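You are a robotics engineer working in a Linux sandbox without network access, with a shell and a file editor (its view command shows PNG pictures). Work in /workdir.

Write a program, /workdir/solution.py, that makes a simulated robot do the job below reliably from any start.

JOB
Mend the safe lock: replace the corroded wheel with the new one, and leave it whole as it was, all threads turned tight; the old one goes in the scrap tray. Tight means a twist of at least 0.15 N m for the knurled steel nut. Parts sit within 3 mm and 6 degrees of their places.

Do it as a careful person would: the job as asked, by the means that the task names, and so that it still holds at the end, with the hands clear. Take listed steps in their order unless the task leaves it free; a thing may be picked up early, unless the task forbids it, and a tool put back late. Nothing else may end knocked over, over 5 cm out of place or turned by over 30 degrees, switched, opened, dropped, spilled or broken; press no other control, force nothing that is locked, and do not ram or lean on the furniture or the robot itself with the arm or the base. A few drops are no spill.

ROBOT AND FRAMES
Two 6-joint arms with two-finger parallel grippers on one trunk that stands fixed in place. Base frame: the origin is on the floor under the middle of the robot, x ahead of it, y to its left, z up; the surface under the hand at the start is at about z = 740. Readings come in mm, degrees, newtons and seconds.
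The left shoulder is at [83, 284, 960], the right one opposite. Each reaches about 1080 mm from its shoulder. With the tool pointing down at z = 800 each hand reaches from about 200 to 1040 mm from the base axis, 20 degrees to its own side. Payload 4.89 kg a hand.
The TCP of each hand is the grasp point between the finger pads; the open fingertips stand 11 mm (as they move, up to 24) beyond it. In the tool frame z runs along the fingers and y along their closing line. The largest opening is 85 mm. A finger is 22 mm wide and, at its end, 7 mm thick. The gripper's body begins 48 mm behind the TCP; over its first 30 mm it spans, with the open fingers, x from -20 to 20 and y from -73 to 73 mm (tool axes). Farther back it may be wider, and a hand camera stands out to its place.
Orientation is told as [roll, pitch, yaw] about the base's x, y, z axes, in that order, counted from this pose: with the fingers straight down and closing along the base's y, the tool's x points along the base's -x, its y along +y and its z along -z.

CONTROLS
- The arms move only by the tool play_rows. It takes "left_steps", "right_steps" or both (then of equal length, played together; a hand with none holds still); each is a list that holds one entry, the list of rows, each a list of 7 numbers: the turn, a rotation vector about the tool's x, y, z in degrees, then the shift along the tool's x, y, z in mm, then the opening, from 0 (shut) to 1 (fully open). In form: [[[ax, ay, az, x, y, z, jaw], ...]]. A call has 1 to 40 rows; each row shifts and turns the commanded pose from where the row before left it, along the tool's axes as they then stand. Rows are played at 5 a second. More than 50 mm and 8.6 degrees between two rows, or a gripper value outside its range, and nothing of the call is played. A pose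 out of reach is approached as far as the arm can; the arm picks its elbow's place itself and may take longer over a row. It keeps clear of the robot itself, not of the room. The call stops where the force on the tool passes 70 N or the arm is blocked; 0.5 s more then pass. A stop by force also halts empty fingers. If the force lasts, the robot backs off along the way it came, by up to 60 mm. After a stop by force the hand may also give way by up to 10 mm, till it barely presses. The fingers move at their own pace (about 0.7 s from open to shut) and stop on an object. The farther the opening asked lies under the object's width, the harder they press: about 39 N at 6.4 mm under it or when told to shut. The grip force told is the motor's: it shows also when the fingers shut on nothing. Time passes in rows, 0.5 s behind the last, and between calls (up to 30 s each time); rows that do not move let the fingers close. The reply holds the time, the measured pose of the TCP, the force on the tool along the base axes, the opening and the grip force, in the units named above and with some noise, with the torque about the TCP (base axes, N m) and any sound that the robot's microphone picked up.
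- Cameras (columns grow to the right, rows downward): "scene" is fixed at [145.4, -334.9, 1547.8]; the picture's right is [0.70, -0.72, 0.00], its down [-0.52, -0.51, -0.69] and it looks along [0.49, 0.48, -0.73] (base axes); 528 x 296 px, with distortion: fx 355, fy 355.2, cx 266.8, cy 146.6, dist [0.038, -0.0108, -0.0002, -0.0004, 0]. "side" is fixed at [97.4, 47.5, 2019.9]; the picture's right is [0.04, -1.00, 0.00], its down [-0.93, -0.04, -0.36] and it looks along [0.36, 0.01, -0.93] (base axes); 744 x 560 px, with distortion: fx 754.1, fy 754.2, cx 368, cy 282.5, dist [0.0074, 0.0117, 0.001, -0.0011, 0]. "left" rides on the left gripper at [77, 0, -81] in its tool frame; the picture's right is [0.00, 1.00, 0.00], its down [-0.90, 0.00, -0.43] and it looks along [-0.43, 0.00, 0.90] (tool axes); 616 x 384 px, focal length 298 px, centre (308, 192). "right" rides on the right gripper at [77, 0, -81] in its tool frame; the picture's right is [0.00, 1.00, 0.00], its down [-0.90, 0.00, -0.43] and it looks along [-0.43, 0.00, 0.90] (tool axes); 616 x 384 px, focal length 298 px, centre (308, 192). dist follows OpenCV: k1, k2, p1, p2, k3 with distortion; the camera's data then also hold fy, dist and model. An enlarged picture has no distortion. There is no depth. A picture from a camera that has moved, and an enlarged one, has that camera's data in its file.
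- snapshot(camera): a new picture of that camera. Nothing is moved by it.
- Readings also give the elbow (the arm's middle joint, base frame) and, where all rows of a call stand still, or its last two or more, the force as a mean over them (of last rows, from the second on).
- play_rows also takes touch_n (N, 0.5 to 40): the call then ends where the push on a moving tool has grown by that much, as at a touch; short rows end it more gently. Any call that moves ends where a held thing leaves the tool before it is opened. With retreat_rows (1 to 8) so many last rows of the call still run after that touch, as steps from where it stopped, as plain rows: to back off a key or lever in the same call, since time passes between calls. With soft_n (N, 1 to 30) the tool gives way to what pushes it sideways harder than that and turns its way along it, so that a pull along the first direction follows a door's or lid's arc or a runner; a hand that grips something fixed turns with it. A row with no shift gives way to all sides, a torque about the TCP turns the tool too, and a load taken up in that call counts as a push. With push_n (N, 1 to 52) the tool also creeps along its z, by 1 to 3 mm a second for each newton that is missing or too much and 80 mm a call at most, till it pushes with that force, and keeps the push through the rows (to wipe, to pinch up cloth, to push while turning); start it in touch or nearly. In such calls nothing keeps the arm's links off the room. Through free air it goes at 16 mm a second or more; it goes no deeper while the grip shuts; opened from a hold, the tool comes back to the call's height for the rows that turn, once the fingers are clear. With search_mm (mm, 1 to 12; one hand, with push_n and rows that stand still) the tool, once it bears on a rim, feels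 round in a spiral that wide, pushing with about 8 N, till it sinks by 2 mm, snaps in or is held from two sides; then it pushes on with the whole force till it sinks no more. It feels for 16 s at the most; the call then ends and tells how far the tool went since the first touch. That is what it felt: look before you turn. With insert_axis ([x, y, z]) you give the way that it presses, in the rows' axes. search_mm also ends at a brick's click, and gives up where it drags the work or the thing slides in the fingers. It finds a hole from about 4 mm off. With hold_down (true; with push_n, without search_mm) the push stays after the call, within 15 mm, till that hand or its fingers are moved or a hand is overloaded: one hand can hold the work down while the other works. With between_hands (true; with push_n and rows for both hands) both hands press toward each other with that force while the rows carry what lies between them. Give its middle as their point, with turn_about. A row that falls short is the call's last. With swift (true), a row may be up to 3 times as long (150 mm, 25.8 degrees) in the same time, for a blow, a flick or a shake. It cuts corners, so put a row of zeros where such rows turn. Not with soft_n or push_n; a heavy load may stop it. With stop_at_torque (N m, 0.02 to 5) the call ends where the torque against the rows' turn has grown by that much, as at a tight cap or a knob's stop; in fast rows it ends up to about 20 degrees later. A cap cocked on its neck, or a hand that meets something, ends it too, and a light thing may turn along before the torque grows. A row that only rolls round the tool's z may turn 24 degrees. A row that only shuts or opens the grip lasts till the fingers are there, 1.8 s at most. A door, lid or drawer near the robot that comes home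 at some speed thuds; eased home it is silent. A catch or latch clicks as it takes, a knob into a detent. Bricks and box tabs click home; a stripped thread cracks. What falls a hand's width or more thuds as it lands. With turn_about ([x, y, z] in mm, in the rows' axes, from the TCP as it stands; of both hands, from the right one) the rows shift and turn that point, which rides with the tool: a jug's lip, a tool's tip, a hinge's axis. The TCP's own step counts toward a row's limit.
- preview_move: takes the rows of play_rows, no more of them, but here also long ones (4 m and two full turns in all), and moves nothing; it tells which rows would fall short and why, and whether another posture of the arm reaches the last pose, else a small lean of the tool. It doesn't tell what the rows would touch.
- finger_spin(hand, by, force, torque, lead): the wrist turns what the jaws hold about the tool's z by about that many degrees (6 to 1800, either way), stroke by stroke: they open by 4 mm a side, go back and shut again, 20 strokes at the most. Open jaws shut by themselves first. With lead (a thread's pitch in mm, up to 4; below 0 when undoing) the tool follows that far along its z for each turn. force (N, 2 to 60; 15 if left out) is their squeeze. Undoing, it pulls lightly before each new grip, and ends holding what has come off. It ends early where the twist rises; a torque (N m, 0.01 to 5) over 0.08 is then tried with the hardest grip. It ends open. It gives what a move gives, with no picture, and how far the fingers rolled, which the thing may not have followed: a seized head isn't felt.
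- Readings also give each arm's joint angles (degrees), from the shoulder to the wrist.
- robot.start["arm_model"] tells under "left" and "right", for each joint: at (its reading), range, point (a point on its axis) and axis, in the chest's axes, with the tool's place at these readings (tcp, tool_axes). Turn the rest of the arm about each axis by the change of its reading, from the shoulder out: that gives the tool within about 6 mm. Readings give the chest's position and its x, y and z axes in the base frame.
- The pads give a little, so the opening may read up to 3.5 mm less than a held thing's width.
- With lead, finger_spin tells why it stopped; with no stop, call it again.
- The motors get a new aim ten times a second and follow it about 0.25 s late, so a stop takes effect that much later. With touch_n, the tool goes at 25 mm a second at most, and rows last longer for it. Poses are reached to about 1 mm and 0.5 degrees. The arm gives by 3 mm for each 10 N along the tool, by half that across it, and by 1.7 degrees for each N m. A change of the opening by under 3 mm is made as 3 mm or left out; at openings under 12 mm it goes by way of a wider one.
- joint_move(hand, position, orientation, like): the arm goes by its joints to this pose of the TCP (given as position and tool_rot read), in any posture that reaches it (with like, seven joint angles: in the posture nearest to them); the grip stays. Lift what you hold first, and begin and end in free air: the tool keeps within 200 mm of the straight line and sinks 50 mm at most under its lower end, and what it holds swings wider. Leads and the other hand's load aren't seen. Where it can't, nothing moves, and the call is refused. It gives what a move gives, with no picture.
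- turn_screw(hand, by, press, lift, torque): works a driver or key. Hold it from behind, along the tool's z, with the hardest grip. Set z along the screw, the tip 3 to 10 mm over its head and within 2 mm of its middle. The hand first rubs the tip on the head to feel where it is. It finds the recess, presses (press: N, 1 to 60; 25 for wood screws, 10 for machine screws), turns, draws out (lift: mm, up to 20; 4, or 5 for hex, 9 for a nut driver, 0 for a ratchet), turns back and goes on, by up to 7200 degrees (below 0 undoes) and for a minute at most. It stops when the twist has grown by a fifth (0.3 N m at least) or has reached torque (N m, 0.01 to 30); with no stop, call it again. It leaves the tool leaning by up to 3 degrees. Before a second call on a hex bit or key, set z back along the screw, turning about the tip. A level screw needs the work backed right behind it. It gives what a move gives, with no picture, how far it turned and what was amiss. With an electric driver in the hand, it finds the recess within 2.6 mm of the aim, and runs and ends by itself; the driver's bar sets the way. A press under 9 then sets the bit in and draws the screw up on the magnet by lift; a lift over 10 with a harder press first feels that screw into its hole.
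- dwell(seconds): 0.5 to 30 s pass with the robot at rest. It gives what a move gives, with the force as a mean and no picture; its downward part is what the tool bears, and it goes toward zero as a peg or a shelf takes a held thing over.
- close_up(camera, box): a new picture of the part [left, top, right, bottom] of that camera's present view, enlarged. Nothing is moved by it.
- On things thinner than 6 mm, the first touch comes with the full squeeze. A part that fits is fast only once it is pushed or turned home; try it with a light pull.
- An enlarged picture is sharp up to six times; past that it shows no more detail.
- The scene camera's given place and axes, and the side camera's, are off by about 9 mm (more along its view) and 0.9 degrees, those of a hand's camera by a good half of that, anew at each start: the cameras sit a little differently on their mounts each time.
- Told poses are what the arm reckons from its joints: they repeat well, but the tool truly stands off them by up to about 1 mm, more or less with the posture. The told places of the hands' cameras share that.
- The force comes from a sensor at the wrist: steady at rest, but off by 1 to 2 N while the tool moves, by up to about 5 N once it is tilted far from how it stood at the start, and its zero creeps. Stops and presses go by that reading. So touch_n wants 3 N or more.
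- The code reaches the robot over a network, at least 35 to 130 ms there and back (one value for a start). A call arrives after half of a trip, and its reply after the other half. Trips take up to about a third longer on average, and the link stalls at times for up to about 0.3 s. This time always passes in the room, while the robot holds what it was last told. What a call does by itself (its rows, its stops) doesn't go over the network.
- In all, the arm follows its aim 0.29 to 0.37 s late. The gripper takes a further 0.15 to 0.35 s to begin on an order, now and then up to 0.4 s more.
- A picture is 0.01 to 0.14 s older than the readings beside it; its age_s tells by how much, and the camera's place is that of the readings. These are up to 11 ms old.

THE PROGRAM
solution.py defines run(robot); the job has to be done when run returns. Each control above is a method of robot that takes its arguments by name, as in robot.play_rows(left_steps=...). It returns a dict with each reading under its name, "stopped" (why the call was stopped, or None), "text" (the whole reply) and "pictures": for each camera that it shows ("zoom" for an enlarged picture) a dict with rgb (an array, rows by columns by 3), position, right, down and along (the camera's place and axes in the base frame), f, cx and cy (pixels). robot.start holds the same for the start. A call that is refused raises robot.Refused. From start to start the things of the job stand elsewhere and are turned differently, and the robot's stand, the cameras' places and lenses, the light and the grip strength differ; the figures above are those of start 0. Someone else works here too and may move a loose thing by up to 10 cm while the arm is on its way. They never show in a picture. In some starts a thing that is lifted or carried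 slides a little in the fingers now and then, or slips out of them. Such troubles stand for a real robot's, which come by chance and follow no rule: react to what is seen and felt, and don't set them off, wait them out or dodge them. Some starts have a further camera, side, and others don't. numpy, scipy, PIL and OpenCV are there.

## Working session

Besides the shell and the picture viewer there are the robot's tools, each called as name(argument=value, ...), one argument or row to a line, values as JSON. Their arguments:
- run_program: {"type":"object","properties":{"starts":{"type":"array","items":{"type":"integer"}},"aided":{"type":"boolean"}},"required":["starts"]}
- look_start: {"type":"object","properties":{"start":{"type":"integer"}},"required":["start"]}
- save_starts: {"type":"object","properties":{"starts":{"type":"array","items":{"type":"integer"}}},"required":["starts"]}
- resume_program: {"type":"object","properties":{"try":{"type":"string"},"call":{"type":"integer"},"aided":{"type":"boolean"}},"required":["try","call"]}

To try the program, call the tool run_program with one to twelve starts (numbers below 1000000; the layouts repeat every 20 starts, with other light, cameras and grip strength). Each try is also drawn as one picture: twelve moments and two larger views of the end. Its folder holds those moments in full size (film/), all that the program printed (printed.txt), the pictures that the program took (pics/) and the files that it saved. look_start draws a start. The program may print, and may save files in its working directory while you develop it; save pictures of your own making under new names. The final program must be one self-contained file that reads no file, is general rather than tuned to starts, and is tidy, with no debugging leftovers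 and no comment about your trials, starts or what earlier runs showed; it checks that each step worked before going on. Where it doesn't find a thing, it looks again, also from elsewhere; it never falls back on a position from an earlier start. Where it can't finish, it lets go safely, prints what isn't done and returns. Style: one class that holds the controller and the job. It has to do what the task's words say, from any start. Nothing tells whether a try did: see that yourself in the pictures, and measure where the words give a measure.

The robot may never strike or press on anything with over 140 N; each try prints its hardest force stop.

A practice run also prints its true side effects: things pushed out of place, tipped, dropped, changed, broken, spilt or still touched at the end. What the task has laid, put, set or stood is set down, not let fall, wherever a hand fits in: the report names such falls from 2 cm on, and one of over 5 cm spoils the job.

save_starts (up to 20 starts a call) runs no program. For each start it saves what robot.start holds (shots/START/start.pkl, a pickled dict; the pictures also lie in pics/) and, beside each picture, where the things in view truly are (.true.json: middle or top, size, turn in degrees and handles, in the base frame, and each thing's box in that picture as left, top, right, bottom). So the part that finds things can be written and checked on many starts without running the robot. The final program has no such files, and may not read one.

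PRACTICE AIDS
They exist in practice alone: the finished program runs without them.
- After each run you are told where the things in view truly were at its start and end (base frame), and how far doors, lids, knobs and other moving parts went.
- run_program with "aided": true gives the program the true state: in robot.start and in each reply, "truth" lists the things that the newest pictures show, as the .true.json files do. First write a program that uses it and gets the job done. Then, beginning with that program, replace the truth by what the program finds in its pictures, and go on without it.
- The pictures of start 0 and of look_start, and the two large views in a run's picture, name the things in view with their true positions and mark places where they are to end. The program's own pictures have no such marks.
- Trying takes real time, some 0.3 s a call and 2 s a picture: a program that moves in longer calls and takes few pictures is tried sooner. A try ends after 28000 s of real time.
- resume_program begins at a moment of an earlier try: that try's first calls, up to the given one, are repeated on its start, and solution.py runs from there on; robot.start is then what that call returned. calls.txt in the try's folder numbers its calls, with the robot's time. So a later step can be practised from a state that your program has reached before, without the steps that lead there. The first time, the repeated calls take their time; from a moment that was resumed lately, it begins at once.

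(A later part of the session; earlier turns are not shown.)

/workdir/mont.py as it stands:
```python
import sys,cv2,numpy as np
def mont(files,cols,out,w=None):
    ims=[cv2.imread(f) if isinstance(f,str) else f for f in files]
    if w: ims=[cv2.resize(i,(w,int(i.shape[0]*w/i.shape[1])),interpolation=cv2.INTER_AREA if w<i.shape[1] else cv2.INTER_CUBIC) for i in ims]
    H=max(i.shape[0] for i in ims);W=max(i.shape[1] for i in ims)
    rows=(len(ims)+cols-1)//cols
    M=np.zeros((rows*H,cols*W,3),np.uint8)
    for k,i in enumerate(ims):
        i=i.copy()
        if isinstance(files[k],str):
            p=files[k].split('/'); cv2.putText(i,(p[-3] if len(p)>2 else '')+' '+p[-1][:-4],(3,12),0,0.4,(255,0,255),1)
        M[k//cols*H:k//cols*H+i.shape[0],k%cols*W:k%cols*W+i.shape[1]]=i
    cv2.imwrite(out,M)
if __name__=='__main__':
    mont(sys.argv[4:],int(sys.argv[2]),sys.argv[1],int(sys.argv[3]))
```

```bash
cd /workdir; ls -la . dev; cat dev/a_geom.py
```

```text
.:
total 60
drwxr-xr-x  7 agent agent  4096 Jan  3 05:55 .
drwxr-xr-x 22 root  root   4096 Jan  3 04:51 ..
drwxr-xr-x  2 agent agent  4096 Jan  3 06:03 dev
-rw-r--r--  1 agent agent   152 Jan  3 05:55 f.sh
-rw-r--r--  1 agent agent  4076 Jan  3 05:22 lib0.py
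-rw-r--r--  1 agent agent   808 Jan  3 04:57 mont.py
drwxr-xr-x  2 agent agent  4096 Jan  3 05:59 pics
drwxr-xr-x 20 agent agent  4096 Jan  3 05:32 runs
drwxr-xr-x 22 agent agent  4096 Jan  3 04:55 shots
-rw-r--r--  1 agent agent 10369 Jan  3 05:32 solution.py
drwxr-xr-x  3 agent agent  4096 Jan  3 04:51 start0
-rw-r--r--  1 agent agent   799 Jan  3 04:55 summ.py
-rw-r--r--  1 agent agent   294 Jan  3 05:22 tr.py

dev:
total 68
drwxr-xr-x 2 agent agent  4096 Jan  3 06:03 .
drwxr-xr-x 7 agent agent  4096 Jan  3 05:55 ..
-rw-r--r-- 1 agent agent  6013 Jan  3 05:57 a_geom.py
-rw-r--r-- 1 agent agent 10369 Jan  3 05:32 aided.py
-rw-r--r-- 1 agent agent  8336 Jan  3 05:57 c_vis.py
-rw-r--r-- 1 agent agent  1009 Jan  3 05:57 common.py
-rw-r--r-- 1 agent agent  1006 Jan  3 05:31 m1.py
-rw-r--r-- 1 agent agent  2989 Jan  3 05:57 mounts.pkl
-rw-r--r-- 1 agent agent  2967 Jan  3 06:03 pshapes.py
-rw-r--r-- 1 agent agent  1214 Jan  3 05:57 t1.py
-rw-r--r-- 1 agent agent  3055 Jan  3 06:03 t2.py
-rw-r--r-- 1 agent agent  1375 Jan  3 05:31 v0.py
"""Mend the safe lock: open it, swap the corroded wheel for the new one, close it again.

Lengths are in mm, angles in degrees; a pose is a 4 x 4 matrix. Things are found by
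fitting models of their edges to the pictures of the hand cameras.
"""
from types import SimpleNamespace

import cv2
import numpy as np
from scipy import ndimage, optimize
from scipy.spatial.transform import Rotation

UP = np.array([0.0, 0.0, 1.0])


# ---------------------------------------------------------------- geometry

def frame(place=(0, 0, 0), yaw=0.0, pitch=0.0, roll=0.0):
    pose = np.eye(4)
    pose[:3, :3] = Rotation.from_euler("xyz", [roll, pitch, yaw], degrees=True).as_matrix()
    pose[:3, 3] = place
    return pose


def twist(step):
    """The pose made of a shift and a rotation vector."""
    pose = np.eye(4)
    pose[:3, :3] = Rotation.from_rotvec(step[3:], degrees=True).as_matrix()
    pose[:3, 3] = step[:3]
    return pose


def step_between(first, second):
    """Shift and rotation vector that lead from one pose to another, in the first's axes."""
    change = np.linalg.inv(first) @ second
    return np.r_[change[:3, 3], Rotation.from_matrix(change[:3, :3]).as_rotvec(degrees=True)]


def apply(pose, points):
    return np.asarray(points, float) @ pose[:3, :3].T + pose[:3, 3]


def moved_to(pose, place):
    pose = pose.copy()
    pose[:3, 3] = place
    return pose


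def raised(pose, height):
    return moved_to(pose, pose[:3, 3] + height * UP)


def unit(vectors):
    return vectors / np.maximum(np.linalg.norm(vectors, axis=-1, keepdims=True), 1e-9)


def wrapped(angle):
    return (angle + 180.0) % 360.0 - 180.0


def yaw_of(pose):
    """Heading, taken from the y axis, so that it serves for parts and tools alike."""
    return np.degrees(np.arctan2(-pose[0, 1], pose[1, 1]))


def tilt_of(pose):
    return np.degrees(np.arccos(np.clip(pose[2, 2], -1, 1)))


# ---------------------------------------------------------------- edge models

def circle(radius, x=0.0, y=0.0, corners=None, span=(0, 360)):
    count = corners or int(12 + 2.5 * radius)
    angles = np.radians(np.linspace(*span, count, endpoint=span != (0, 360)))
    return np.c_[x + radius * np.cos(angles), y + radius * np.sin(angles)]


def oblong(x0, x1, y0, y1, radius=0.0):
    if not radius:
        return np.array([[x1, y1], [x0, y1], [x0, y0], [x1, y0]], float)
    centres = oblong(x0 + radius, x1 - radius, y0 + radius, y1 - radius)
    return np.vstack([circle(radius, x, y, 4, (90 * k, 90 * k + 90))
                      for k, (x, y) in enumerate(centres)])


def model(points=(), tangents=(), solids=(), rods=()):
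    """Edge points with their directions, convex solids that hide them, and round rods."""
    return SimpleNamespace(points=np.reshape(points, (-1, 3)), solids=list(solids),
                           tangents=np.reshape(tangents, (-1, 3)), rods=list(rods))


def joined(*models):
    return model(np.vstack([m.points for m in models]), np.vstack([m.tangents for m in models]),
                 [s for m in models for s in m.solids], [r for m in models for r in m.rods])


def placed(shape, pose):
    back = np.linalg.inv(pose)
    return model(apply(pose, shape.points), shape.tangents @ pose[:3, :3].T,
                 [planes @ back for planes in shape.solids],
                 [(apply(pose, axis), radius) for axis, radius in shape.rods])


def edge(outline, z, spacing=2.6, closed=True):
    """Edge points along a level outline."""
    corners = np.c_[outline, np.full(len(outline), z)]
    ends = np.roll(corners, -1, axis=0)[:None if closed else -1]
    points, tangents = [], []
    for a, b in zip(corners, ends):
        count = 1 + int(np.linalg.norm(b - a) / spacing)
        points += [a + (b - a) * (k + 0.5) / count for k in range(count)]
        tangents += [unit(b - a)] * count
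    return model(points, tangents)


def solid(outline, z0, z1):
    """A convex prism over a counter-clockwise outline, as the planes that bound it."""
    outline = np.array(outline, float)
    along = unit(np.roll(outline, -1, axis=0) - outline)
    out = np.c_[along[:, 1], -along[:, 0]]
    sides = np.c_[out, np.zeros(len(out)), -(out * outline).sum(1)]
    return model(solids=[np.vstack([sides, [0, 0, 1, -z1], [0, 0, -1, z0]])])


def rod(radius, z0, z1, x=0.0, y=0.0, spacing=2.6):
    """An upright cylinder; its two side edges depend on where it is seen from."""
    heights = np.linspace(z0, z1, 4 + int((z1 - z0) / spacing))[1:-1]
    axis = np.array([[x, y, z] for z in heights])
    return joined(solid(circle(radius, x, y, 20), z0, z1), model(rods=[(axis, radius)]))


def hidden(points, eye, solids):
    """Which points have a solid between them and the eye."""
    result = np.zeros(len(points), bool)
    for planes in solids:
        here = points @ planes[:, :3].T + planes[:, 3] + 0.3
        there = eye @ planes[:, :3].T + planes[:, 3] + 0.3
        crossing = here / (here - there + 1e-12)
        enter = np.where(here > there, crossing, 0).max(1).clip(0)
        leave = np.where(here <= there, crossing, 1).min(1).clip(None, 1)
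        result |= enter < leave
    return result


def visible_edges(shape, eye, screens=()):
    """The edge points that the eye sees, and the way across each edge as it sees it."""
    points, tangents = [shape.points], [shape.tangents]
    for axis, radius in shape.rods:
        along = unit(axis[-1] - axis[0])
        toward = eye - axis[0] - along * ((eye - axis[0]) @ along)
        share = radius / max(np.linalg.norm(toward), radius)
        side = np.cross(along, unit(toward)) * np.sqrt(1 - share ** 2)
        for sign in (1, -1):
            points.append(axis + radius * (share * unit(toward) + sign * side))
            tangents.append(np.tile(along, (len(axis), 1)))
    points = np.vstack(points)
    across = np.cross(unit(points - eye), np.vstack(tangents))
    keep = np.linalg.norm(across, axis=1) > 0.25
    keep &= ~hidden(points, eye, [*shape.solids, *screens])
    return points[keep], unit(across[keep])
```

```bash
cd /workdir; cat dev/c_vis.py; cat dev/pshapes.py; cat dev/common.py
```

```text
# ---------------------------------------------------------------- pictures

def make_view(picture, mount, screens=()):
    """A picture with its camera's pose, corrected by the error of the camera's mount."""
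    told = np.eye(4)
    axes = np.column_stack([picture[key] for key in ("right", "down", "along")])
    told[:3, :3] = Rotation.from_matrix(axes).as_matrix()
    told[:3, 3] = picture["position"]
    rgb = np.asarray(picture["rgb"], np.float32)
    return SimpleNamespace(rgb=rgb, told=told, pose=told @ mount, focal=picture["f"],
                           centre=np.array([picture["cx"], picture["cy"]]) - 0.5,
                           screens=list(screens), slopes={})


def project(view, points):
    local = (points - view.pose[:3, 3]) @ view.pose[:3, :3]
    return view.focal * local[..., :2] / np.maximum(local[..., 2:], 1.0) + view.centre


def in_picture(view, points, border=2):
    pixels = project(view, points)
    size = np.array(view.rgb.shape[1::-1])
    return ((pixels >= border) & (pixels <= size - 1 - border)).all(-1)


def sample(image, pixels):
    pixels = pixels.astype(np.float32)
    return cv2.remap(image, pixels[..., 0], pixels[..., 1], cv2.INTER_LINEAR,
                     borderMode=cv2.BORDER_REPLICATE)


def gradients(rgb, blur):
    """Colour gradients along columns and rows, and the size of those that are mere grain."""
    image = cv2.GaussianBlur(np.log(rgb + 40), (0, 0), blur)
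    gx, gy = (cv2.Sobel(image, cv2.CV_32F, *way, scale=blur / 8) for way in ((1, 0), (0, 1)))
    size = np.sqrt((gx ** 2 + gy ** 2).sum(-1))[::3, ::3]
    return gx, gy, 2 * np.median(size) + 0.006


def edge_offsets(view, shape, reach):
    """For each visible model edge point: how far off the picture's edge is, and how clear."""
    eye = view.pose[:3, 3]
    points, across = visible_edges(shape, eye, view.screens)
    keep = in_picture(view, points)
    points, across = points[keep], across[keep]
    if len(points) == 0:
        return points, across, np.zeros(0), np.zeros(0)
    pixel = np.median((points - eye) @ view.pose[:3, 2]) / view.focal
    reach = max(reach, 1.1 * pixel)
    blur = 1.0 if reach < 5 * pixel else 2.0
    if blur not in view.slopes:
        view.slopes[blur] = gradients(view.rgb, blur)
    gx, gy, grain = view.slopes[blur]
    count = int(np.clip(2.5 * reach / (0.6 * blur * pixel), 4, 40))
    offsets = np.linspace(-2.5 * reach, 2.5 * reach, 2 * count + 1)
    pixels = project(view, points[:, None] + offsets[:, None] * across[:, None])
    nx, ny = unit(pixels[:, -1] - pixels[:, 0]).T[:, :, None, None]
    gx, gy = sample(gx, pixels), sample(gy, pixels)
    slope = np.sqrt(((gx * nx + gy * ny) ** 2).sum(-1))
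    askew = ((gx * ny - gy * nx) ** 2).sum(-1)[:, 1:-1]
    before, peak, after = slope[:, :-2], slope[:, 1:-1], slope[:, 2:]
    fraction = 0.5 * (after - before) / np.maximum(2 * peak - before - after, 1e-9)
    where = offsets[1:-1] + np.clip(fraction, -0.5, 0.5) * (offsets[1] - offsets[0])
    clear = ((peak >= before) & (peak > after)) * peak ** 2 / (peak ** 2 + 6 * askew + grain ** 2)
    clear = clear * np.exp(-0.5 * (where / reach) ** 2)
    vote = clear ** 2 * np.sqrt(peak)
    return points, across, (vote * where).sum(1) / (vote.sum(1) + 1e-12), clear.max(1)


def leverage(points, across, pose):
    """How far each edge point moves across its edge for a small step in the pose's axes."""
    arms = np.radians(np.cross(points - pose[:3, 3], across))
    return np.c_[across @ pose[:3, :3], arms @ pose[:3, :3]]


def likeness(views, shape, pose, reach=0.35):
    """The share of the model's visible edges that the pictures confirm."""
    shape = placed(shape, pose)
    clear = np.concatenate([edge_offsets(view, shape, reach)[3] for view in views])
    return clear.sum() / max(len(clear), 0.2 * len(shape.points))


def fit(views, shape, pose, slack, axes=None, reaches=(2, 1.4, 1, 0.7, 0.5, 0.35, 0.25, 0.25)):
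    """Refine a pose. Slack tells how freely it may shift along and turn about the axes."""
    axes = np.eye(4) if axes is None else axes
    slack = np.array(slack, float)
    total = np.zeros(6)
    middle = shape.points.mean(0)
    for reach in reaches:
        here = placed(shape, pose)
        found = [edge_offsets(view, here, reach) for view in views]
        points, across, offset, clear = (np.concatenate(column) for column in zip(*found))
        pivot = moved_to(axes, apply(pose, middle))
        rows = leverage(points, across, pivot) * slack
        weighted = rows.T * clear / (2 * reach) ** 2
        step = np.linalg.solve(weighted @ rows + np.eye(6), weighted @ offset - total)
        total += step
        pose = pivot @ twist(step * slack) @ np.linalg.inv(pivot) @ pose
    return pose


def fit_mount(views, shape, poses, height):
    """The camera's mount error and the level pose of a thing that it saw from several sides."""
    marks = []
    for view, pose in zip(views, poses):
        points, across, offset, clear = edge_offsets(view, placed(shape, pose), 0.3)
        back = np.linalg.inv(view.pose)
        marks.append((apply(np.linalg.inv(pose), points), across @ back[:3, :3].T,
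                      apply(back, points + offset[:, None] * across), clear))
    start = np.r_[np.zeros(6), poses[0][:2, 3], yaw_of(poses[0])]

    def misfit(x):
        pose = frame([x[6], x[7], height], x[8])
        result = [x[:6] / [8, 8, 8, 1, 1, 1]]
        for view, (points, across, seen, clear) in zip(views, marks):
            local = apply(np.linalg.inv(view.told @ twist(x[:6])) @ pose, points)
            result.append(((local - seen) * across).sum(1) * clear)
        return np.concatenate(result)

    best = optimize.least_squares(misfit, start, x_scale=1.0)
    x = best.x
    return twist(x[:6]), frame([x[6], x[7], height], x[8]), np.sqrt(np.mean(best.fun ** 2))


def top_view(view, centre, half, height, cell):
    """The picture laid onto a level plane: its colours, where they are valid, and the places."""
    ticks = np.arange(-int(half / cell), int(half / cell) + 1) * cell
    x, y = np.meshgrid(centre[0] + ticks, centre[1] + ticks)
    places = np.dstack([x, y, np.full_like(x, height)])
    pixels = cell * view.focal / np.linalg.norm(np.r_[centre[:2], height] - view.pose[:3, 3])
    colours = sample(cv2.GaussianBlur(view.rgb, (0, 0), 0.1 + 0.35 * pixels),
                     project(view, places))
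    sparse = places[::4, ::4]
    covered = hidden(sparse.reshape(-1, 3), view.pose[:3, 3], view.screens)
    covered = np.kron(covered.reshape(sparse.shape[:2]), np.ones((4, 4), bool))
    return colours, in_picture(view, places) & ~covered[:len(x), :len(x)], places


def candidates(view, shape, guesses, radius, cell=1.0, count=4):
    """Slide the model sideways from each guess; give the best (match, pose) pairs."""
    eye = view.pose[:3, 3]
    middles = np.array([apply(guess, shape.points.mean(0)) for guess in guesses])
    centre = middles.mean(0)
    outlines = []
    for guess in guesses:
        points, across = visible_edges(placed(shape, guess), eye)
        rays = points - eye
        flat = eye[:2] + rays[:, :2] * (centre[2] - eye[2]) / rays[:, 2:] - centre[:2]
        outlines.append((np.round(flat / cell).astype(int), unit(across[:, :2])))
    play = int(radius / cell) + 1
    extent = min(max(np.abs(cells).max() for cells, _ in outlines), int(130 / cell))
    colours, valid, _ = top_view(view, centre, (extent + play + 0.5) * cell, centre[2], cell)
    gx, gy, grain = gradients(colours, 0.7)
    xx, yy, xy = (gx * gx).sum(-1), (gy * gy).sum(-1), (gx * gy).sum(-1)
    scale = valid / (xx + yy + (grain + 0.004) ** 2)
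    field = np.dstack([(xx - yy) * scale, 2 * xy * scale]).astype(np.float32)
    found = []
    for guess, (cells, normals) in zip(guesses, outlines):
        keep = (np.abs(cells) <= extent).all(1)
        (column, row), (nx, ny) = (cells[keep] + extent).T, normals[keep].T
        stencil = np.zeros((2 * extent + 1, 2 * extent + 1, 2), np.float32)
        np.add.at(stencil, (row, column), np.c_[nx * nx - ny * ny, 2 * nx * ny])
        match = cv2.matchTemplate(field, stencil, cv2.TM_CCORR) / len(cells)
        _, best, _, spot = cv2.minMaxLoc(match)
        found.append((best, frame([*((np.array(spot) - play) * cell), 0]) @ guess))
    return sorted(found, key=lambda entry: -entry[0])[:count]

STUDS=[(-27,-42),(27,42)]
def cover(hx=37.7,hy=52.7,zt=49.8,bx=38,by=53,zb=0,kr=10.8,kz=64.3,kc=1.2,hr=4):
    return joined(edge(oblong(-hx,hx,-hy,hy,3),zt),edge(oblong(-bx,bx,-by,by,3),zb),solid(oblong(-38,38,-53,53,3),zb,50),
      edge(circle(kr,corners=40),kz),edge(circle(12,corners=40),kz-kc),rod(12,50,63),edge(circle(12,corners=40),50),*[edge(circle(hr,x,y,20),50) for x,y in STUDS])
def nut(r=10.2,zt=13,hr=3.5,zr=3.5,cr=6.3):
    return joined(edge(circle(r,corners=40),zt),edge(circle(hr,corners=24),zt),edge(circle(10.7,corners=40),zr),rod(10.9,zr,12.4,spacing=1.3),rod(cr,0,3),edge(circle(cr,corners=30),0),edge(circle(hr,corners=24),0),solid(circle(r,corners=12),12,zt))
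def base(hx=47.6,hy=64.6,zt=11.7):
    return joined(edge(oblong(-hx,hx,-hy,hy,5),zt),edge(oblong(-48,48,-65,65,5),.4),solid(oblong(-48,48,-65,65,5),0,12))
def inner(px=33.4,py=48.4,pz=15,bx=11,by0=-62,by1=-20,bz=27,sr=4.5,sz=60,tr=2.3,postr=3.4,postz=56,kx0=10,kx1=22,ky0=-44,ky1=-20,kz=45.8,pinx=16,piny=-32,pind=6,pinz=57.5,pinr=2,pr=5):
    m=[edge(oblong(-px,px,-py,py),pz),solid(oblong(-px,px,-py,py),12,pz),edge(oblong(-bx,bx,by0,by1),bz),solid(oblong(-bx,bx,by0,by1),15,bz),
       edge(oblong(kx0,kx1,ky0,ky1),kz),solid(oblong(kx0,kx1,ky0,ky1),15,kz),rod(pr,15,51,0,14),edge(circle(postr,0,14,20),postz)]
    for x,y in STUDS: m+=[rod(sr,15,58,x,y),edge(circle(sr,x,y,12),sz),rod(3,59,68,x,y),edge(circle(tr,x,y,16),71)]
    for s in(-1,1): m+=[rod(pinr,46,54,pinx,piny+s*pind,1.3),edge(circle(1.1,pinx,piny+s*pind,10),pinz)]
    return joined(*m)
def wheel(cam=False,r=25.9,zd=3,hr=12.8,hz=8.9,br=5.7,nx=19.7,ny=3,ny2=-3,na=-6.6):
    a0=np.degrees(np.arcsin(ny/r)); rim=circle(r,corners=72,span=(a0,360+na))
    return joined(edge(rim,zd,closed=False),edge(rim,0.1,closed=False),edge(np.array([rim[-1],[nx,ny2],[nx,ny],rim[0]]),zd,1.1,False),solid(circle(26,corners=24),0,zd),
      edge(circle(hr,corners=44),hz),edge(circle(13,corners=44),zd),rod(13,zd,9),edge(circle(br,corners=24),hz))
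def cam(r=25.9,zd=3,hr=12.8,hz=8.9,br=5.7,nx=19.7,ny=2,ny2=-3,na=-17): return wheel(True,r,zd,hr,hz,br,nx,ny,ny2,na)
def arm(x1=6,x0=-6,y0=-13,yh=13,xb=-1.5,y1=40,t0=23,t1=26,t2=31,t3=33.5,xt=-7,hr=2.6,zt=7.8):
    o=np.array([[x1-1.6,y0],[x1,y0+1.6],[x1,y1-1],[x1-1,y1],[xb+1,y1],[xb,y1-1],[xb,t3],[xt,t2],[xt,t1],[xb,t0],[xb,yh],[x0+1.6,yh],[x0,yh-1.6],[x0,y0+1.6],[x0+1.6,y0]])
    return joined(edge(o,zt,1.55),edge(o,.2,1.55),*[edge(circle(hr,0,y,18),z) for y in(-6,6) for z in(0.1,7.9)],solid(oblong(x0,x1,y0,yh,2),0,8),solid(oblong(xb,x1,yh-2,y1),0,8),solid(o[6:10],0,8))
def tip_length(w): return np.interp(w,[0,10,24.5,40.3,56.5,70.6,85.3],[24.1,24.3,24.1,22.7,19.9,16.2,11])
def gripper(w):
    t=tip_length(w); g=w/2; m=[]
    for yaw in(0,180):
        m+=[placed(joined(solid(oblong(-12,12,g-.3,g+8.5),t-38,t+1),solid(oblong(-9,9,g+7,g+17),t-45,t-8),solid(oblong(-15,15,g+1,g+26),-60,t-36)),frame(yaw=yaw))]
    return joined(*m,solid(oblong(-21,21,-73,73),-80,-40))
import pickle,glob,sys,time,os
sys.path.append('/workdir')
from mont import mont
def loadv(f,mount=np.eye(4)):
    s=pickle.load(open(f,'rb')); T=np.eye(4); T[:3,:3]=s['R']; T[:3,3]=s['p']
    v=make_view(s['pic'],mount,placed(gripper(s['w']),T).solids); v.tool=T; v.truth=s['truth']; v.hand=s['hand']; v.file=f
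    return v
def tpose(v,name,near=None):
    c=[t for t in v.truth if t['name']==name]
    if near is not None: c.sort(key=lambda t:np.linalg.norm(np.array(t['centre'])-near))
    t=c[0]; P=frame([*t['centre'][:2],t['foot_top_z'][0]],t['yaw']+90)
    return P@frame([.5,-13.6,0]) if 'arm' in name else P
def draw(v,shape,pose,text='',k=1):
    im=cv2.resize(v.rgb[:,:,::-1].astype(np.uint8),None,fx=k,fy=k,interpolation=cv2.INTER_CUBIC)
    p,a,o,c=edge_offsets(v,placed(shape,pose),.35)
    for q,w in zip((project(v,p)+.5)*k-.5,c): cv2.circle(im,(int(q[0]*16),int(q[1]*16)),14,(0,255,0) if w>.4 else (255,0,255),-1,cv2.LINE_AA,4)
    cv2.putText(im,text,(4,16),0,.5,(255,255,255),1); return im
```

```bash
cd /workdir; cat dev/aided.py; cat dev/t1.py; cat mont.py; cat f.sh
```

```text
import numpy as np, cv2, pickle, time, traceback
from scipy.spatial.transform import Rotation as Rot
def log(*a):
    with open("log.txt","a") as f: f.write(" ".join(map(str,a))+"\n")
R0=np.diag([-1.,1,-1])
def rot(yaw,pitch=0,roll=0): return Rot.from_euler('xyz',[roll,pitch,yaw],degrees=True).as_matrix()@R0
def rz(a): return Rot.from_euler('z',a,degrees=True).as_matrix()
class Lost(Exception): pass
class C:
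    def __init__(s,robot):
        s.r=robot; s.last=dict(robot.start); s.h='left'; s.n=0
        s.jaw={h:85 for h in('left','right')}; s.aim={h:s.pose(h) for h in s.jaw}
    def do(s,name,**k):
        r=getattr(s.r,name)(**k); s.last.update(r)
        if name not in('snapshot','close_up'):
            l=s.last;h=s.h
            log('  ',name[:6],{a:b for a,b in k.items() if 'steps' not in a and a!='hand'},'t',l['time_s'],l[h+'_position'],l[h+'_tool_rot'],'F',l[h+'_contact_force'],'T',l[h+'_ft_torque'],'w',l[h+'_gripper_width'],l[h+'_grip_force'],[x[:70] for x in r['text'].split('chest axes')[1].split('\n')[1:]],[(a,r[a]) for a in r if 'sound' in a or 'heard' in a])
        return r
    def pose(s,h=None):
        h=h or s.h; a=s.last[h+'_tool_rot']; return np.array(s.last[h+'_position'],float),rot(a[2],a[1],a[0])
    def play(s,rows,**k):
        h=s.h
        for i in range(0,len(rows),40):
            part=[[float(x) for x in r] for r in rows[i:i+40]]
            r=s.do('play_rows',**{h+'_steps':[part]},**k)
            p,R=s.aim[h]
            for q in part: p=p+R@q[3:6]; R=R@Rot.from_rotvec(q[:3],degrees=True).as_matrix()
            s.jaw[h]=part[-1][6]*85
            if r['stopped'] or 'push_n' in k:
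                m=s.pose()
                if 'measured one' in (r['stopped'] or '') or 'stop_at_torque' in k and r['stopped']: p,R=m
                else: p=np.r_[p[:2],m[0][2]]
            s.aim[h]=p,R
            if r['stopped']:
                if 'left the tool' in r['stopped']: raise Lost()
                break
        return r
    def move(s,p=None,R=None,w=None,step=40,**k):
        p0,Ra=s.aim[s.h]
        p=p0 if p is None else np.array(p,float); R=Ra if R is None else R
        w=s.jaw[s.h] if w is None else w
        rv=Rot.from_matrix(Ra.T@R).as_rotvec(degrees=True)
        n=int(max(1,np.ceil(np.linalg.norm(p-p0)/step),np.ceil(np.linalg.norm(rv)/8)))
        rows=[];Rc=Ra;dR=Rot.from_rotvec(rv/n,degrees=True).as_matrix()
        for i in range(n):
            rows.append([*(rv/n),*(Rc.T@(p-p0)/n),w/85]); Rc=Rc@dR
        return s.play(rows,**k)
    def z(s,z,**k): return s.move(np.r_[s.aim[s.h][0][:2],z],**k)
    def travel(s,p,yaw,w=None,z=850):
        z=max(z,p[2])
        if s.aim[s.h][0][2]<z-1: s.z(z,step=15)
        s.move([p[0],p[1],z],rot(yaw),w)
        if p[2]<z-1: s.z(p[2],step=20)
    def roll(s,deg,dz=0,w=0,per=23.9):
        n=int(max(1,np.ceil(abs(deg)/per))); return [[0,0,deg/n,0,0,dz/n,w/85]]*n
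    def still(s,w,n=1): return [[0,0,0,0,0,0,w/85]]*n
    def j7(s): return s.last[s.h+'_joint angles'][6]
    def unwind(s,yaw=0): s.play(s.roll(s.j7()-s.last[s.h+'_joint angles'][0]-yaw,w=s.jaw[s.h]))
    def shot(s,tag,at=None,half=40):
        h=s.h; p,R=s.pose()
        if at is None: r=s.do('snapshot',camera=h); pic=r['pictures'][h]
        else:
            cp=p+R@[77,0,-81]; al=R@[-.4318,0,.902]; dn=R@[-.902,0,-.4318]; rt=R@[0,1,0]
            d=np.array(at)-cp; z=d@al; u=308+297.5*d@rt/z; v=192+297.5*d@dn/z; k=297.5*half/z
            b=[max(0,u-1.6*k),max(0,v-k),min(616,u+1.6*k),min(384,v+k)]
            r=s.do('close_up',camera=h,box=[int(x) for x in b]); pic=r['pictures']['zoom']
        s.n+=1; log('shot',s.n,tag,[(t['name'][-9:],t['centre'],t['yaw'],t['tilt']) for t in r['truth'] if 'centre' in t and at is not None and np.linalg.norm(np.array(t['centre'])-at)<25])
        pickle.dump(dict(pic=pic,p=p,R=R,w=s.last[h+'_gripper_width'],truth=r.get('truth'),hand=h),open(f'{s.n:03d}_{tag}.pkl','wb'))
        return r['truth']
    def true(s,T,name,near=None):
        c=[t for t in T if t['name']==name]
        if near is not None: c.sort(key=lambda t:np.linalg.norm(np.array(t['centre'])-near))
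        t=c[0]; yaw=(t['yaw']+90+180)%360-180
        p=np.array([*t['centre'][:2],t['foot_top_z'][0]])
        if 'arm' in name: p+=rz(yaw)@[.7,-13.5,0]
        return p,yaw
    def lockshot(s,tag,half=70):
        T=s.shot(tag,s.L+[0,0,45],half); s.L,s.Ly=s.true(T,'safe lock plate'); return T
    def seat(s,d): return s.L+rz(s.Ly)@d
    def pick(s,name,p,yaw,w,dz,g=0,touch=False,half=40,round_=False):
        log('PICK',name)
        for i in range(3):
            s.travel(p+[0,0,dz+25],g+(0 if round_ else yaw),w)
            q,yaw=s.true(s.shot('pick_'+name.split()[-1],p+[0,0,dz-20],half),name,p)
            d=np.linalg.norm(q-p); p=q
            if d<4: break
            log('MOVED',name,d)
        s.move(p+[0,0,dz+(4 if touch else 14)],rot(g+(0 if round_ else yaw)))
        if touch:
            s.z(p[2]+dz-5,step=1.2,touch_n=4); s.z(s.pose()[0][2]+1.3)
        else: s.z(p[2]+dz,step=4,touch_n=5)
    def lay(s,name,p,dz,yaw,w,half=40,z=850):
        log('LAY',name)
        s.z(z,step=8); s.shot('held_'+name.split()[-1],s.pose()[0]-[0,0,20],half)
        s.travel(p+[0,0,dz+6],yaw,z=z); s.z(p[2]+dz-6,step=1.5,touch_n=4); s.play(s.still(w)); s.z(p[2]+dz+15)
        s.shot('laid_'+name.split()[-1],p+[0,0,dz-20],half)
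    def put(s,name,d,dz,hover,g,w,half=40,release=True):
        log('PUT',name)
        z=max(850,s.seat(d)[2]+dz+hover); s.z(z,step=10)
        s.travel(s.seat(d)+[0,0,dz+hover],s.Ly+g,z=z)
        s.lockshot('target_'+name.split()[-1],100 if 'cover' in name else 70)
        q,yaw=s.true(s.shot('put_'+name.split()[-1],s.pose()[0]-[0,0,20],half),name,s.pose()[0]-[0,0,dz])
        off=q-s.pose()[0]; log('inhand',off,yaw)
        if np.linalg.norm(off+[0,0,dz])>2.5: log('SLID')
        if np.linalg.norm(off[:2])<1.2: off[:2]=0
        t=s.seat(d)-off
        s.move(t+[0,0,hover-3])
        s.z(t[2]-4,step=3 if 'cover' in name else 1.5,touch_n=6); log('depth left',s.pose()[0][2]-t[2])
        if release:
            s.play(s.still(w)); s.z(max(850,t[2]+25),step=15); s.lockshot('done_'+name.split()[-1])
    def unscrew(s):
        for i in range(10):
            s.play(s.roll(s.j7()+165,w=30)+s.still(0))
            s.play(s.roll(-330,-330/360))
            if i>=5:
                r=s.z(s.aim[s.h][0][2]+4,step=1,touch_n=4)
                if not r['stopped']: return True
            s.play(s.still(30))
    def screw(s,k):
        s.play(s.roll(330,330/360),push_n=5)
        for i in range(10):
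            r=s.z(s.aim[s.h][0][2]+5,step=1,touch_n=6 if i==0 else 4) if i<1 else None
            s.play(s.still(30)+s.roll(s.j7()-165,w=30)+s.still(0))
            r=s.play(s.roll(330,330/360,per=23.9 if i<3 else 12),stop_at_torque=.1)
            if r['stopped']: break
        s.play(s.still(0,3)); s.shot('seated',s.pose()[0]-[0,0,20],70)
        s.play(s.still(30)+s.roll(s.j7()-60,w=30)+s.still(30,3))
        if k:
            s.play(s.still(0,3))
            for i in range(12):
                s.play(s.roll(4,per=2)+s.still(0,2))
                if abs(s.last[s.h+'_ft_torque'][2])>.27: break
            s.play(s.still(30,3))
        else:
            s.do('finger_spin',hand=s.h,by=180,force=30,torque=.25,lead=1.0); s.aim[s.h]=s.pose()
        s.z(850,w=32); s.unwind(); s.lockshot('done_nut')
    def around(s,tag,half,zs):
        for yaw,z in zip((90,0,-90,-178) if s.h=='left' else (-90,0,90,178),zs):
            s.move(s.L+[0,0,z],rot(yaw),85); s.lockshot(tag,half)
        s.move(R=rot(0))
    def job(s):
        T=s.r.start['truth']
        s.L,s.Ly=s.true(T,'safe lock plate'); W,Wy=s.true(T,'wheel'); Tr,_=s.true(T,'scrap tray')
        s.move([620,330,1060],rot(0,25)); s.shot('over')
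        s.h='right'; s.move([660,-130,1060],rot(0,25)); s.shot('over')
        s.around('cal',75,(110,150,110,150)); s.move([600,-400,1000],rot(0))
        s.h='left'; s.move([600,60,1060],rot(0,10)); s.shot('over')
        s.around('cal',75,(110,150,110,150))
        N='knurled steel nut';Cv='safe lock cover';A='blue drop arm';D='drive cam';X='corroded wheel'
        studs=([-27,-42,62],[27,42,62]); L0=s.L.copy()
        park={0:L0+[-175,-45,0],1:L0+[-175,25,0],Cv:L0+[-270,-20,0],A:L0+[-105,-55,0],D:L0+[-105,30,0]}
        for k in (0,1):
            s.pick(N,s.seat(studs[k]),0,34,26.5,round_=True,half=60); s.unscrew(); s.z(850); s.unwind()
            s.lay(N,park[k],26.5,0,34,22)
        s.pick(Cv,s.seat([0,0,12]),s.Ly,38,76.5,half=70); s.play(s.still(0)); s.lay(Cv,park[Cv],76.5,0,38,70,z=897)
        s.travel(s.L+[0,0,110],0,85); s.lockshot('open')
        s.pick(A,s.seat([16.5,-32,46]),s.Ly,22,26,g=-90); s.play(s.still(0)); s.lay(A,park[A],26,-90,22,35)
        s.move(w=70,R=rot(0)); s.shot('geo_arm',park[A]+[0,13,4],25)
        s.pick(D,s.seat([0,14,42]),s.Ly,34,28,touch=True); s.play(s.still(0)); s.lay(D,park[D],28,0,34,35)
        s.z(830); s.move(w=85,R=rot(-120)); s.shot('geo_cam',park[D]+[0,0,4],35)
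        s.z(900); s.move([550,400,1000],rot(0))
        s.h='right'; s.pick(X,s.seat([0,14,33]),s.Ly,34,28,touch=True); s.play(s.still(0))
        s.z(850,step=8); s.travel(Tr+[30,0,140],0); Tr,_=s.true(s.shot('tray'),'scrap tray')
        s.lay(X,Tr+[0,0,3],28,0,34,35); s.z(850,w=85); s.shot('intray'); s.move([600,-400,1000],rot(0))
        s.h='left'; s.move(s.L+[0,0,120]); s.around('bare',60,(105,105,105,105))
        s.pick('wheel',W,Wy,34,28,touch=True); s.play(s.still(0)); s.put('wheel',[0,14,33],28,30,0,34,35)
        s.pick(D,park[D],0,34,28,touch=True); s.play(s.still(0)); s.put(D,[0,14,42],28,21,0,34,35)
        s.pick(A,park[A],0,22,26,g=-90); s.play(s.still(0)); s.put(A,[16.5,-32,46],26,19,-90,22,35)
        s.move([600,60,1060],rot(0,10),85); s.shot('over')
        s.pick(Cv,park[Cv],0,38,76.5,half=70); s.play(s.still(0)); s.put(Cv,[0,0,12],76.5,68,0,38,70)
        for k in (1,0):
            s.pick(N,park[k],0,34,26.5,round_=True,half=25); s.play(s.still(0))
            s.put(N,studs[k],26.5,17,120,34,22,release=False); s.screw(k)
        s.z(950)
def run(robot):
    t0=time.time(); s=C(robot)
    try: s.job()
    except Lost:
        log('LOST'); s.shot('lost'); s.play(s.still(0,5)); s.z(900); s.move([600,s.L[1],1040],rot(0,10),85); log(s.shot('lost'))
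    except Exception: log(traceback.format_exc())
    log('real',time.time()-t0)
for f in('a_geom','pshapes','c_vis','common'): exec(open(f'/workdir/dev/{f}.py').read())
np.set_printoptions(precision=2,suppress=True,linewidth=150)
closed=joined(base(),inner(),placed(cover(),frame([0,0,12])),*[placed(nut(),frame([x,y,62])) for x,y in STUDS])
M={};ims=[]
for d in sorted(glob.glob('/workdir/runs/007*')):
    V=[loadv(f) for f in sorted(glob.glob(d+'/*cal.pkl'))]
    for h in('left','right'):
        t=time.time(); vs=[v for v in V if v.hand==h]; L=tpose(vs[0],'safe lock plate'); ps=[];ms=[]
        for v in vs:
            m,p=candidates(v,closed,[L],15,1.5)[0]; ms.append(m); ps.append(fit([v],closed,p,[8,8,8,1,1,2]))
        for it in range(2):
            lk=[likeness([v],closed,p) for v,p in zip(vs,ps)]
            mount,P,rms=fit_mount(vs,closed,ps,740)
            for v in vs: v.pose=v.told@mount
            ps=[fit([v],closed,P,[2,2,2,.5,.5,1],reaches=(1,.7,.5,.35,.25)) for v in vs]
        print(d[-2:],h,np.array(ms),np.array(lk),step_between(np.eye(4),mount),step_between(L,P)[[0,1,5]],round(rms,3),round(time.time()-t,1))
        M[d,h]=mount
    if len(ims)<4: ims.append(draw(vs[1],closed,P,k=1.5))
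pickle.dump(M,open('mounts.pkl','wb')); mont(ims[:2],2,'../pics/m.png')
import sys,cv2,numpy as np
def mont(files,cols,out,w=None):
    ims=[cv2.imread(f) if isinstance(f,str) else f for f in files]
    if w: ims=[cv2.resize(i,(w,int(i.shape[0]*w/i.shape[1])),interpolation=cv2.INTER_AREA if w<i.shape[1] else cv2.INTER_CUBIC) for i in ims]
    H=max(i.shape[0] for i in ims);W=max(i.shape[1] for i in ims)
    rows=(len(ims)+cols-1)//cols
    M=np.zeros((rows*H,cols*W,3),np.uint8)
    for k,i in enumerate(ims):
        i=i.copy()
        if isinstance(files[k],str):
            p=files[k].split('/'); cv2.putText(i,(p[-3] if len(p)>2 else '')+' '+p[-1][:-4],(3,12),0,0.4,(255,0,255),1)
        M[k//cols*H:k//cols*H+i.shape[0],k%cols*W:k%cols*W+i.shape[1]]=i
    cv2.imwrite(out,M)
if __name__=='__main__':
    mont(sys.argv[4:],int(sys.argv[2]),sys.argv[1],int(sys.argv[3]))
sed -e 's/play_r//; s/stopped in row/row/; s/(left hand): the force on the tool changed by as[a-z ]*/TOUCH/; s/\[\] *//g; s/, /,/g' | cut -c1-${1:-200}
```

```bash
cd /workdir; cat dev/t2.py; ls runs; ls runs/007_start4; cat runs/007_start4/printed.txt | head -30
```

```text
for f in('a_geom','pshapes','c_vis','common'): exec(open(f'/workdir/dev/{f}.py').read())
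import inspect
np.set_printoptions(precision=2,suppress=True,linewidth=150)
M=pickle.load(open('mounts.pkl','rb'))
def views(tags):
    for d in sorted(glob.glob('/workdir/runs/007*')):
        for t in tags:
            for f in sorted(glob.glob(d+f'/*{t}.pkl')):
                v=loadv(f); v.pose=v.told@M[d,v.hand]; yield v
def bundle(name,fns,build,items,fixed=(),slack=[3,3,3,.4,.4,4]):
    par={(f.__name__,k):p.default for f in fns for k,p in inspect.signature(f).parameters.items() if k!='cam'}
    keys=[k for k in par if k[1] not in fixed]
    mk=lambda par: build(*[f(**{k[1]:x for k,x in par.items() if k[0]==f.__name__}) for f in fns])
    for it,reach in enumerate((.8,.6,.5,.4,.3,.25,.2,.2)):
        S=mk(par); Sd=[mk({**par,k:par[k]+1e-5}) for k in keys]; H=np.eye(len(keys))*3; g=np.zeros(len(keys))
        for e in items:
            v=e[0]; e[1]=P=fit([v],S,e[1],slack,reaches=(1.5,1,.8) if it==0 else (reach,))
            pts,ac,off,cl=edge_offsets(v,placed(S,P),reach)
            if len(pts)<20 or cl.mean()<.3: continue
            eye=apply(np.linalg.inv(P),v.pose[:3,3])
            allp=lambda S: visible_edges(model(S.points,S.tangents,[],S.rods),eye)[0]
            A=allp(S); from scipy.spatial import cKDTree; ix=cKDTree(apply(P,A)).query(pts)[1]
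            cols=[]
            for s in Sd:
                B=allp(s); cols.append((((B-A)[ix]@P[:3,:3].T)*ac).sum(1)/1e-5 if len(B)==len(A) else np.zeros(len(ix)))
            J=np.array(cols).T; K=leverage(pts,ac,P)*slack; W=cl[:,None]
            X=np.linalg.solve((K*W).T@K+np.eye(6)*.3,(K*W).T@np.c_[J,off]); R=(J*W).T@(np.c_[J,off]-K@X)
            H+=R[:,:-1]; g+=R[:,-1]
        for k,dx in zip(keys,np.linalg.solve(H,g)): par[k]+=dx*1.3
    S=mk(par); lk=np.array([likeness([e[0]],S,e[1]) for e in items])
    print(name,len(items),np.percentile(lk,[0,10,50]),' '.join(f'{k[1]}={x:.2f}' for k,x in par.items()))
    err=np.array([step_between(e[2],e[1]) for e in items]); print('   err med',np.median(err,0),'sd',err.std(0))
    return [draw(items[i][0],S,items[i][1]) for i in (0,-1)]
def its(tags,name):
    out=[]
    for v in views(tags):
        try: P=tpose(v,name,apply(v.tool,[0,0,30]))
        except IndexError: continue
        if in_picture(v,P[:3,3]): out.append([v,P,P])
    return out

ims=[]
w=sys.argv[1:]
SL=[3,3,0,.2,.2,4]
if 'a' in w:
  ims+=bundle('open',[base,inner],lambda b,c:joined(b,c,placed(wheel(),frame([0,14,15])),placed(wheel(),frame([0,14,24]))),its(['bare'],'safe lock plate'),(),SL)
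  ims+=bundle('cover',[cover],lambda n:n,its(['laid_cover','pick_cover','put_cover'],'safe lock cover'),(),SL)
if 'b' in w:
  ims+=bundle('cam',[cam],lambda n:n,its(['laid_cam','geo_cam','put_cam','pick_cam'],'drive cam'),(),SL)
  ims+=bundle('wheel',[wheel],lambda n:n,its(['039_pick_wheel','put_wheel'],'wheel'),(),SL)
  ims+=bundle('arm',[arm],lambda n:n,its(['laid_arm','geo_arm','put_arm'],'blue drop arm'),(),SL)
mont(ims,4,f'../pics/m{w[0]}.png',500)
002_start0
003_start0
004_start0
005_start1
005_start15
005_start19
006_start0
006_start13
006_start3
006_start6
007_start0
007_start1
007_start2
007_start4
007_start5
007_start7
007_start8
007_start9
001_over.pkl
002_over.pkl
003_cal.pkl
004_cal.pkl
005_cal.pkl
006_cal.pkl
007_over.pkl
008_cal.pkl
009_cal.pkl
010_cal.pkl
011_cal.pkl
012_pick_nut.pkl
013_held_nut.pkl
014_laid_nut.pkl
015_pick_nut.pkl
016_held_nut.pkl
017_laid_nut.pkl
018_pick_cover.pkl
019_held_cover.pkl
020_laid_cover.pkl
021_open.pkl
022_pick_arm.pkl
023_held_arm.pkl
024_laid_arm.pkl
025_geo_arm.pkl
026_pick_cam.pkl
027_held_cam.pkl
028_laid_cam.pkl
029_geo_cam.pkl
030_pick_wheel.pkl
031_tray.pkl
032_held_wheel.pkl
033_laid_wheel.pkl
034_intray.pkl
035_bare.pkl
036_bare.pkl
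037_bare.pkl
038_bare.pkl
039_pick_wheel.pkl
040_target_wheel.pkl
041_put_wheel.pkl
042_done_wheel.pkl
043_pick_cam.pkl
044_target_cam.pkl
045_put_cam.pkl
046_done_cam.pkl
047_pick_arm.pkl
048_target_arm.pkl
049_put_arm.pkl
050_done_arm.pkl
051_over.pkl
052_pick_cover.pkl
053_target_cover.pkl
054_put_cover.pkl
055_done_cover.pkl
056_pick_nut.pkl
057_target_nut.pkl
058_put_nut.pkl
059_seated.pkl
060_done_nut.pkl
061_pick_nut.pkl
062_target_nut.pkl
063_put_nut.pkl
064_seated.pkl
065_done_nut.pkl
calls.txt
film
film.png
log.txt
pics
printed.txt
solution.py
```

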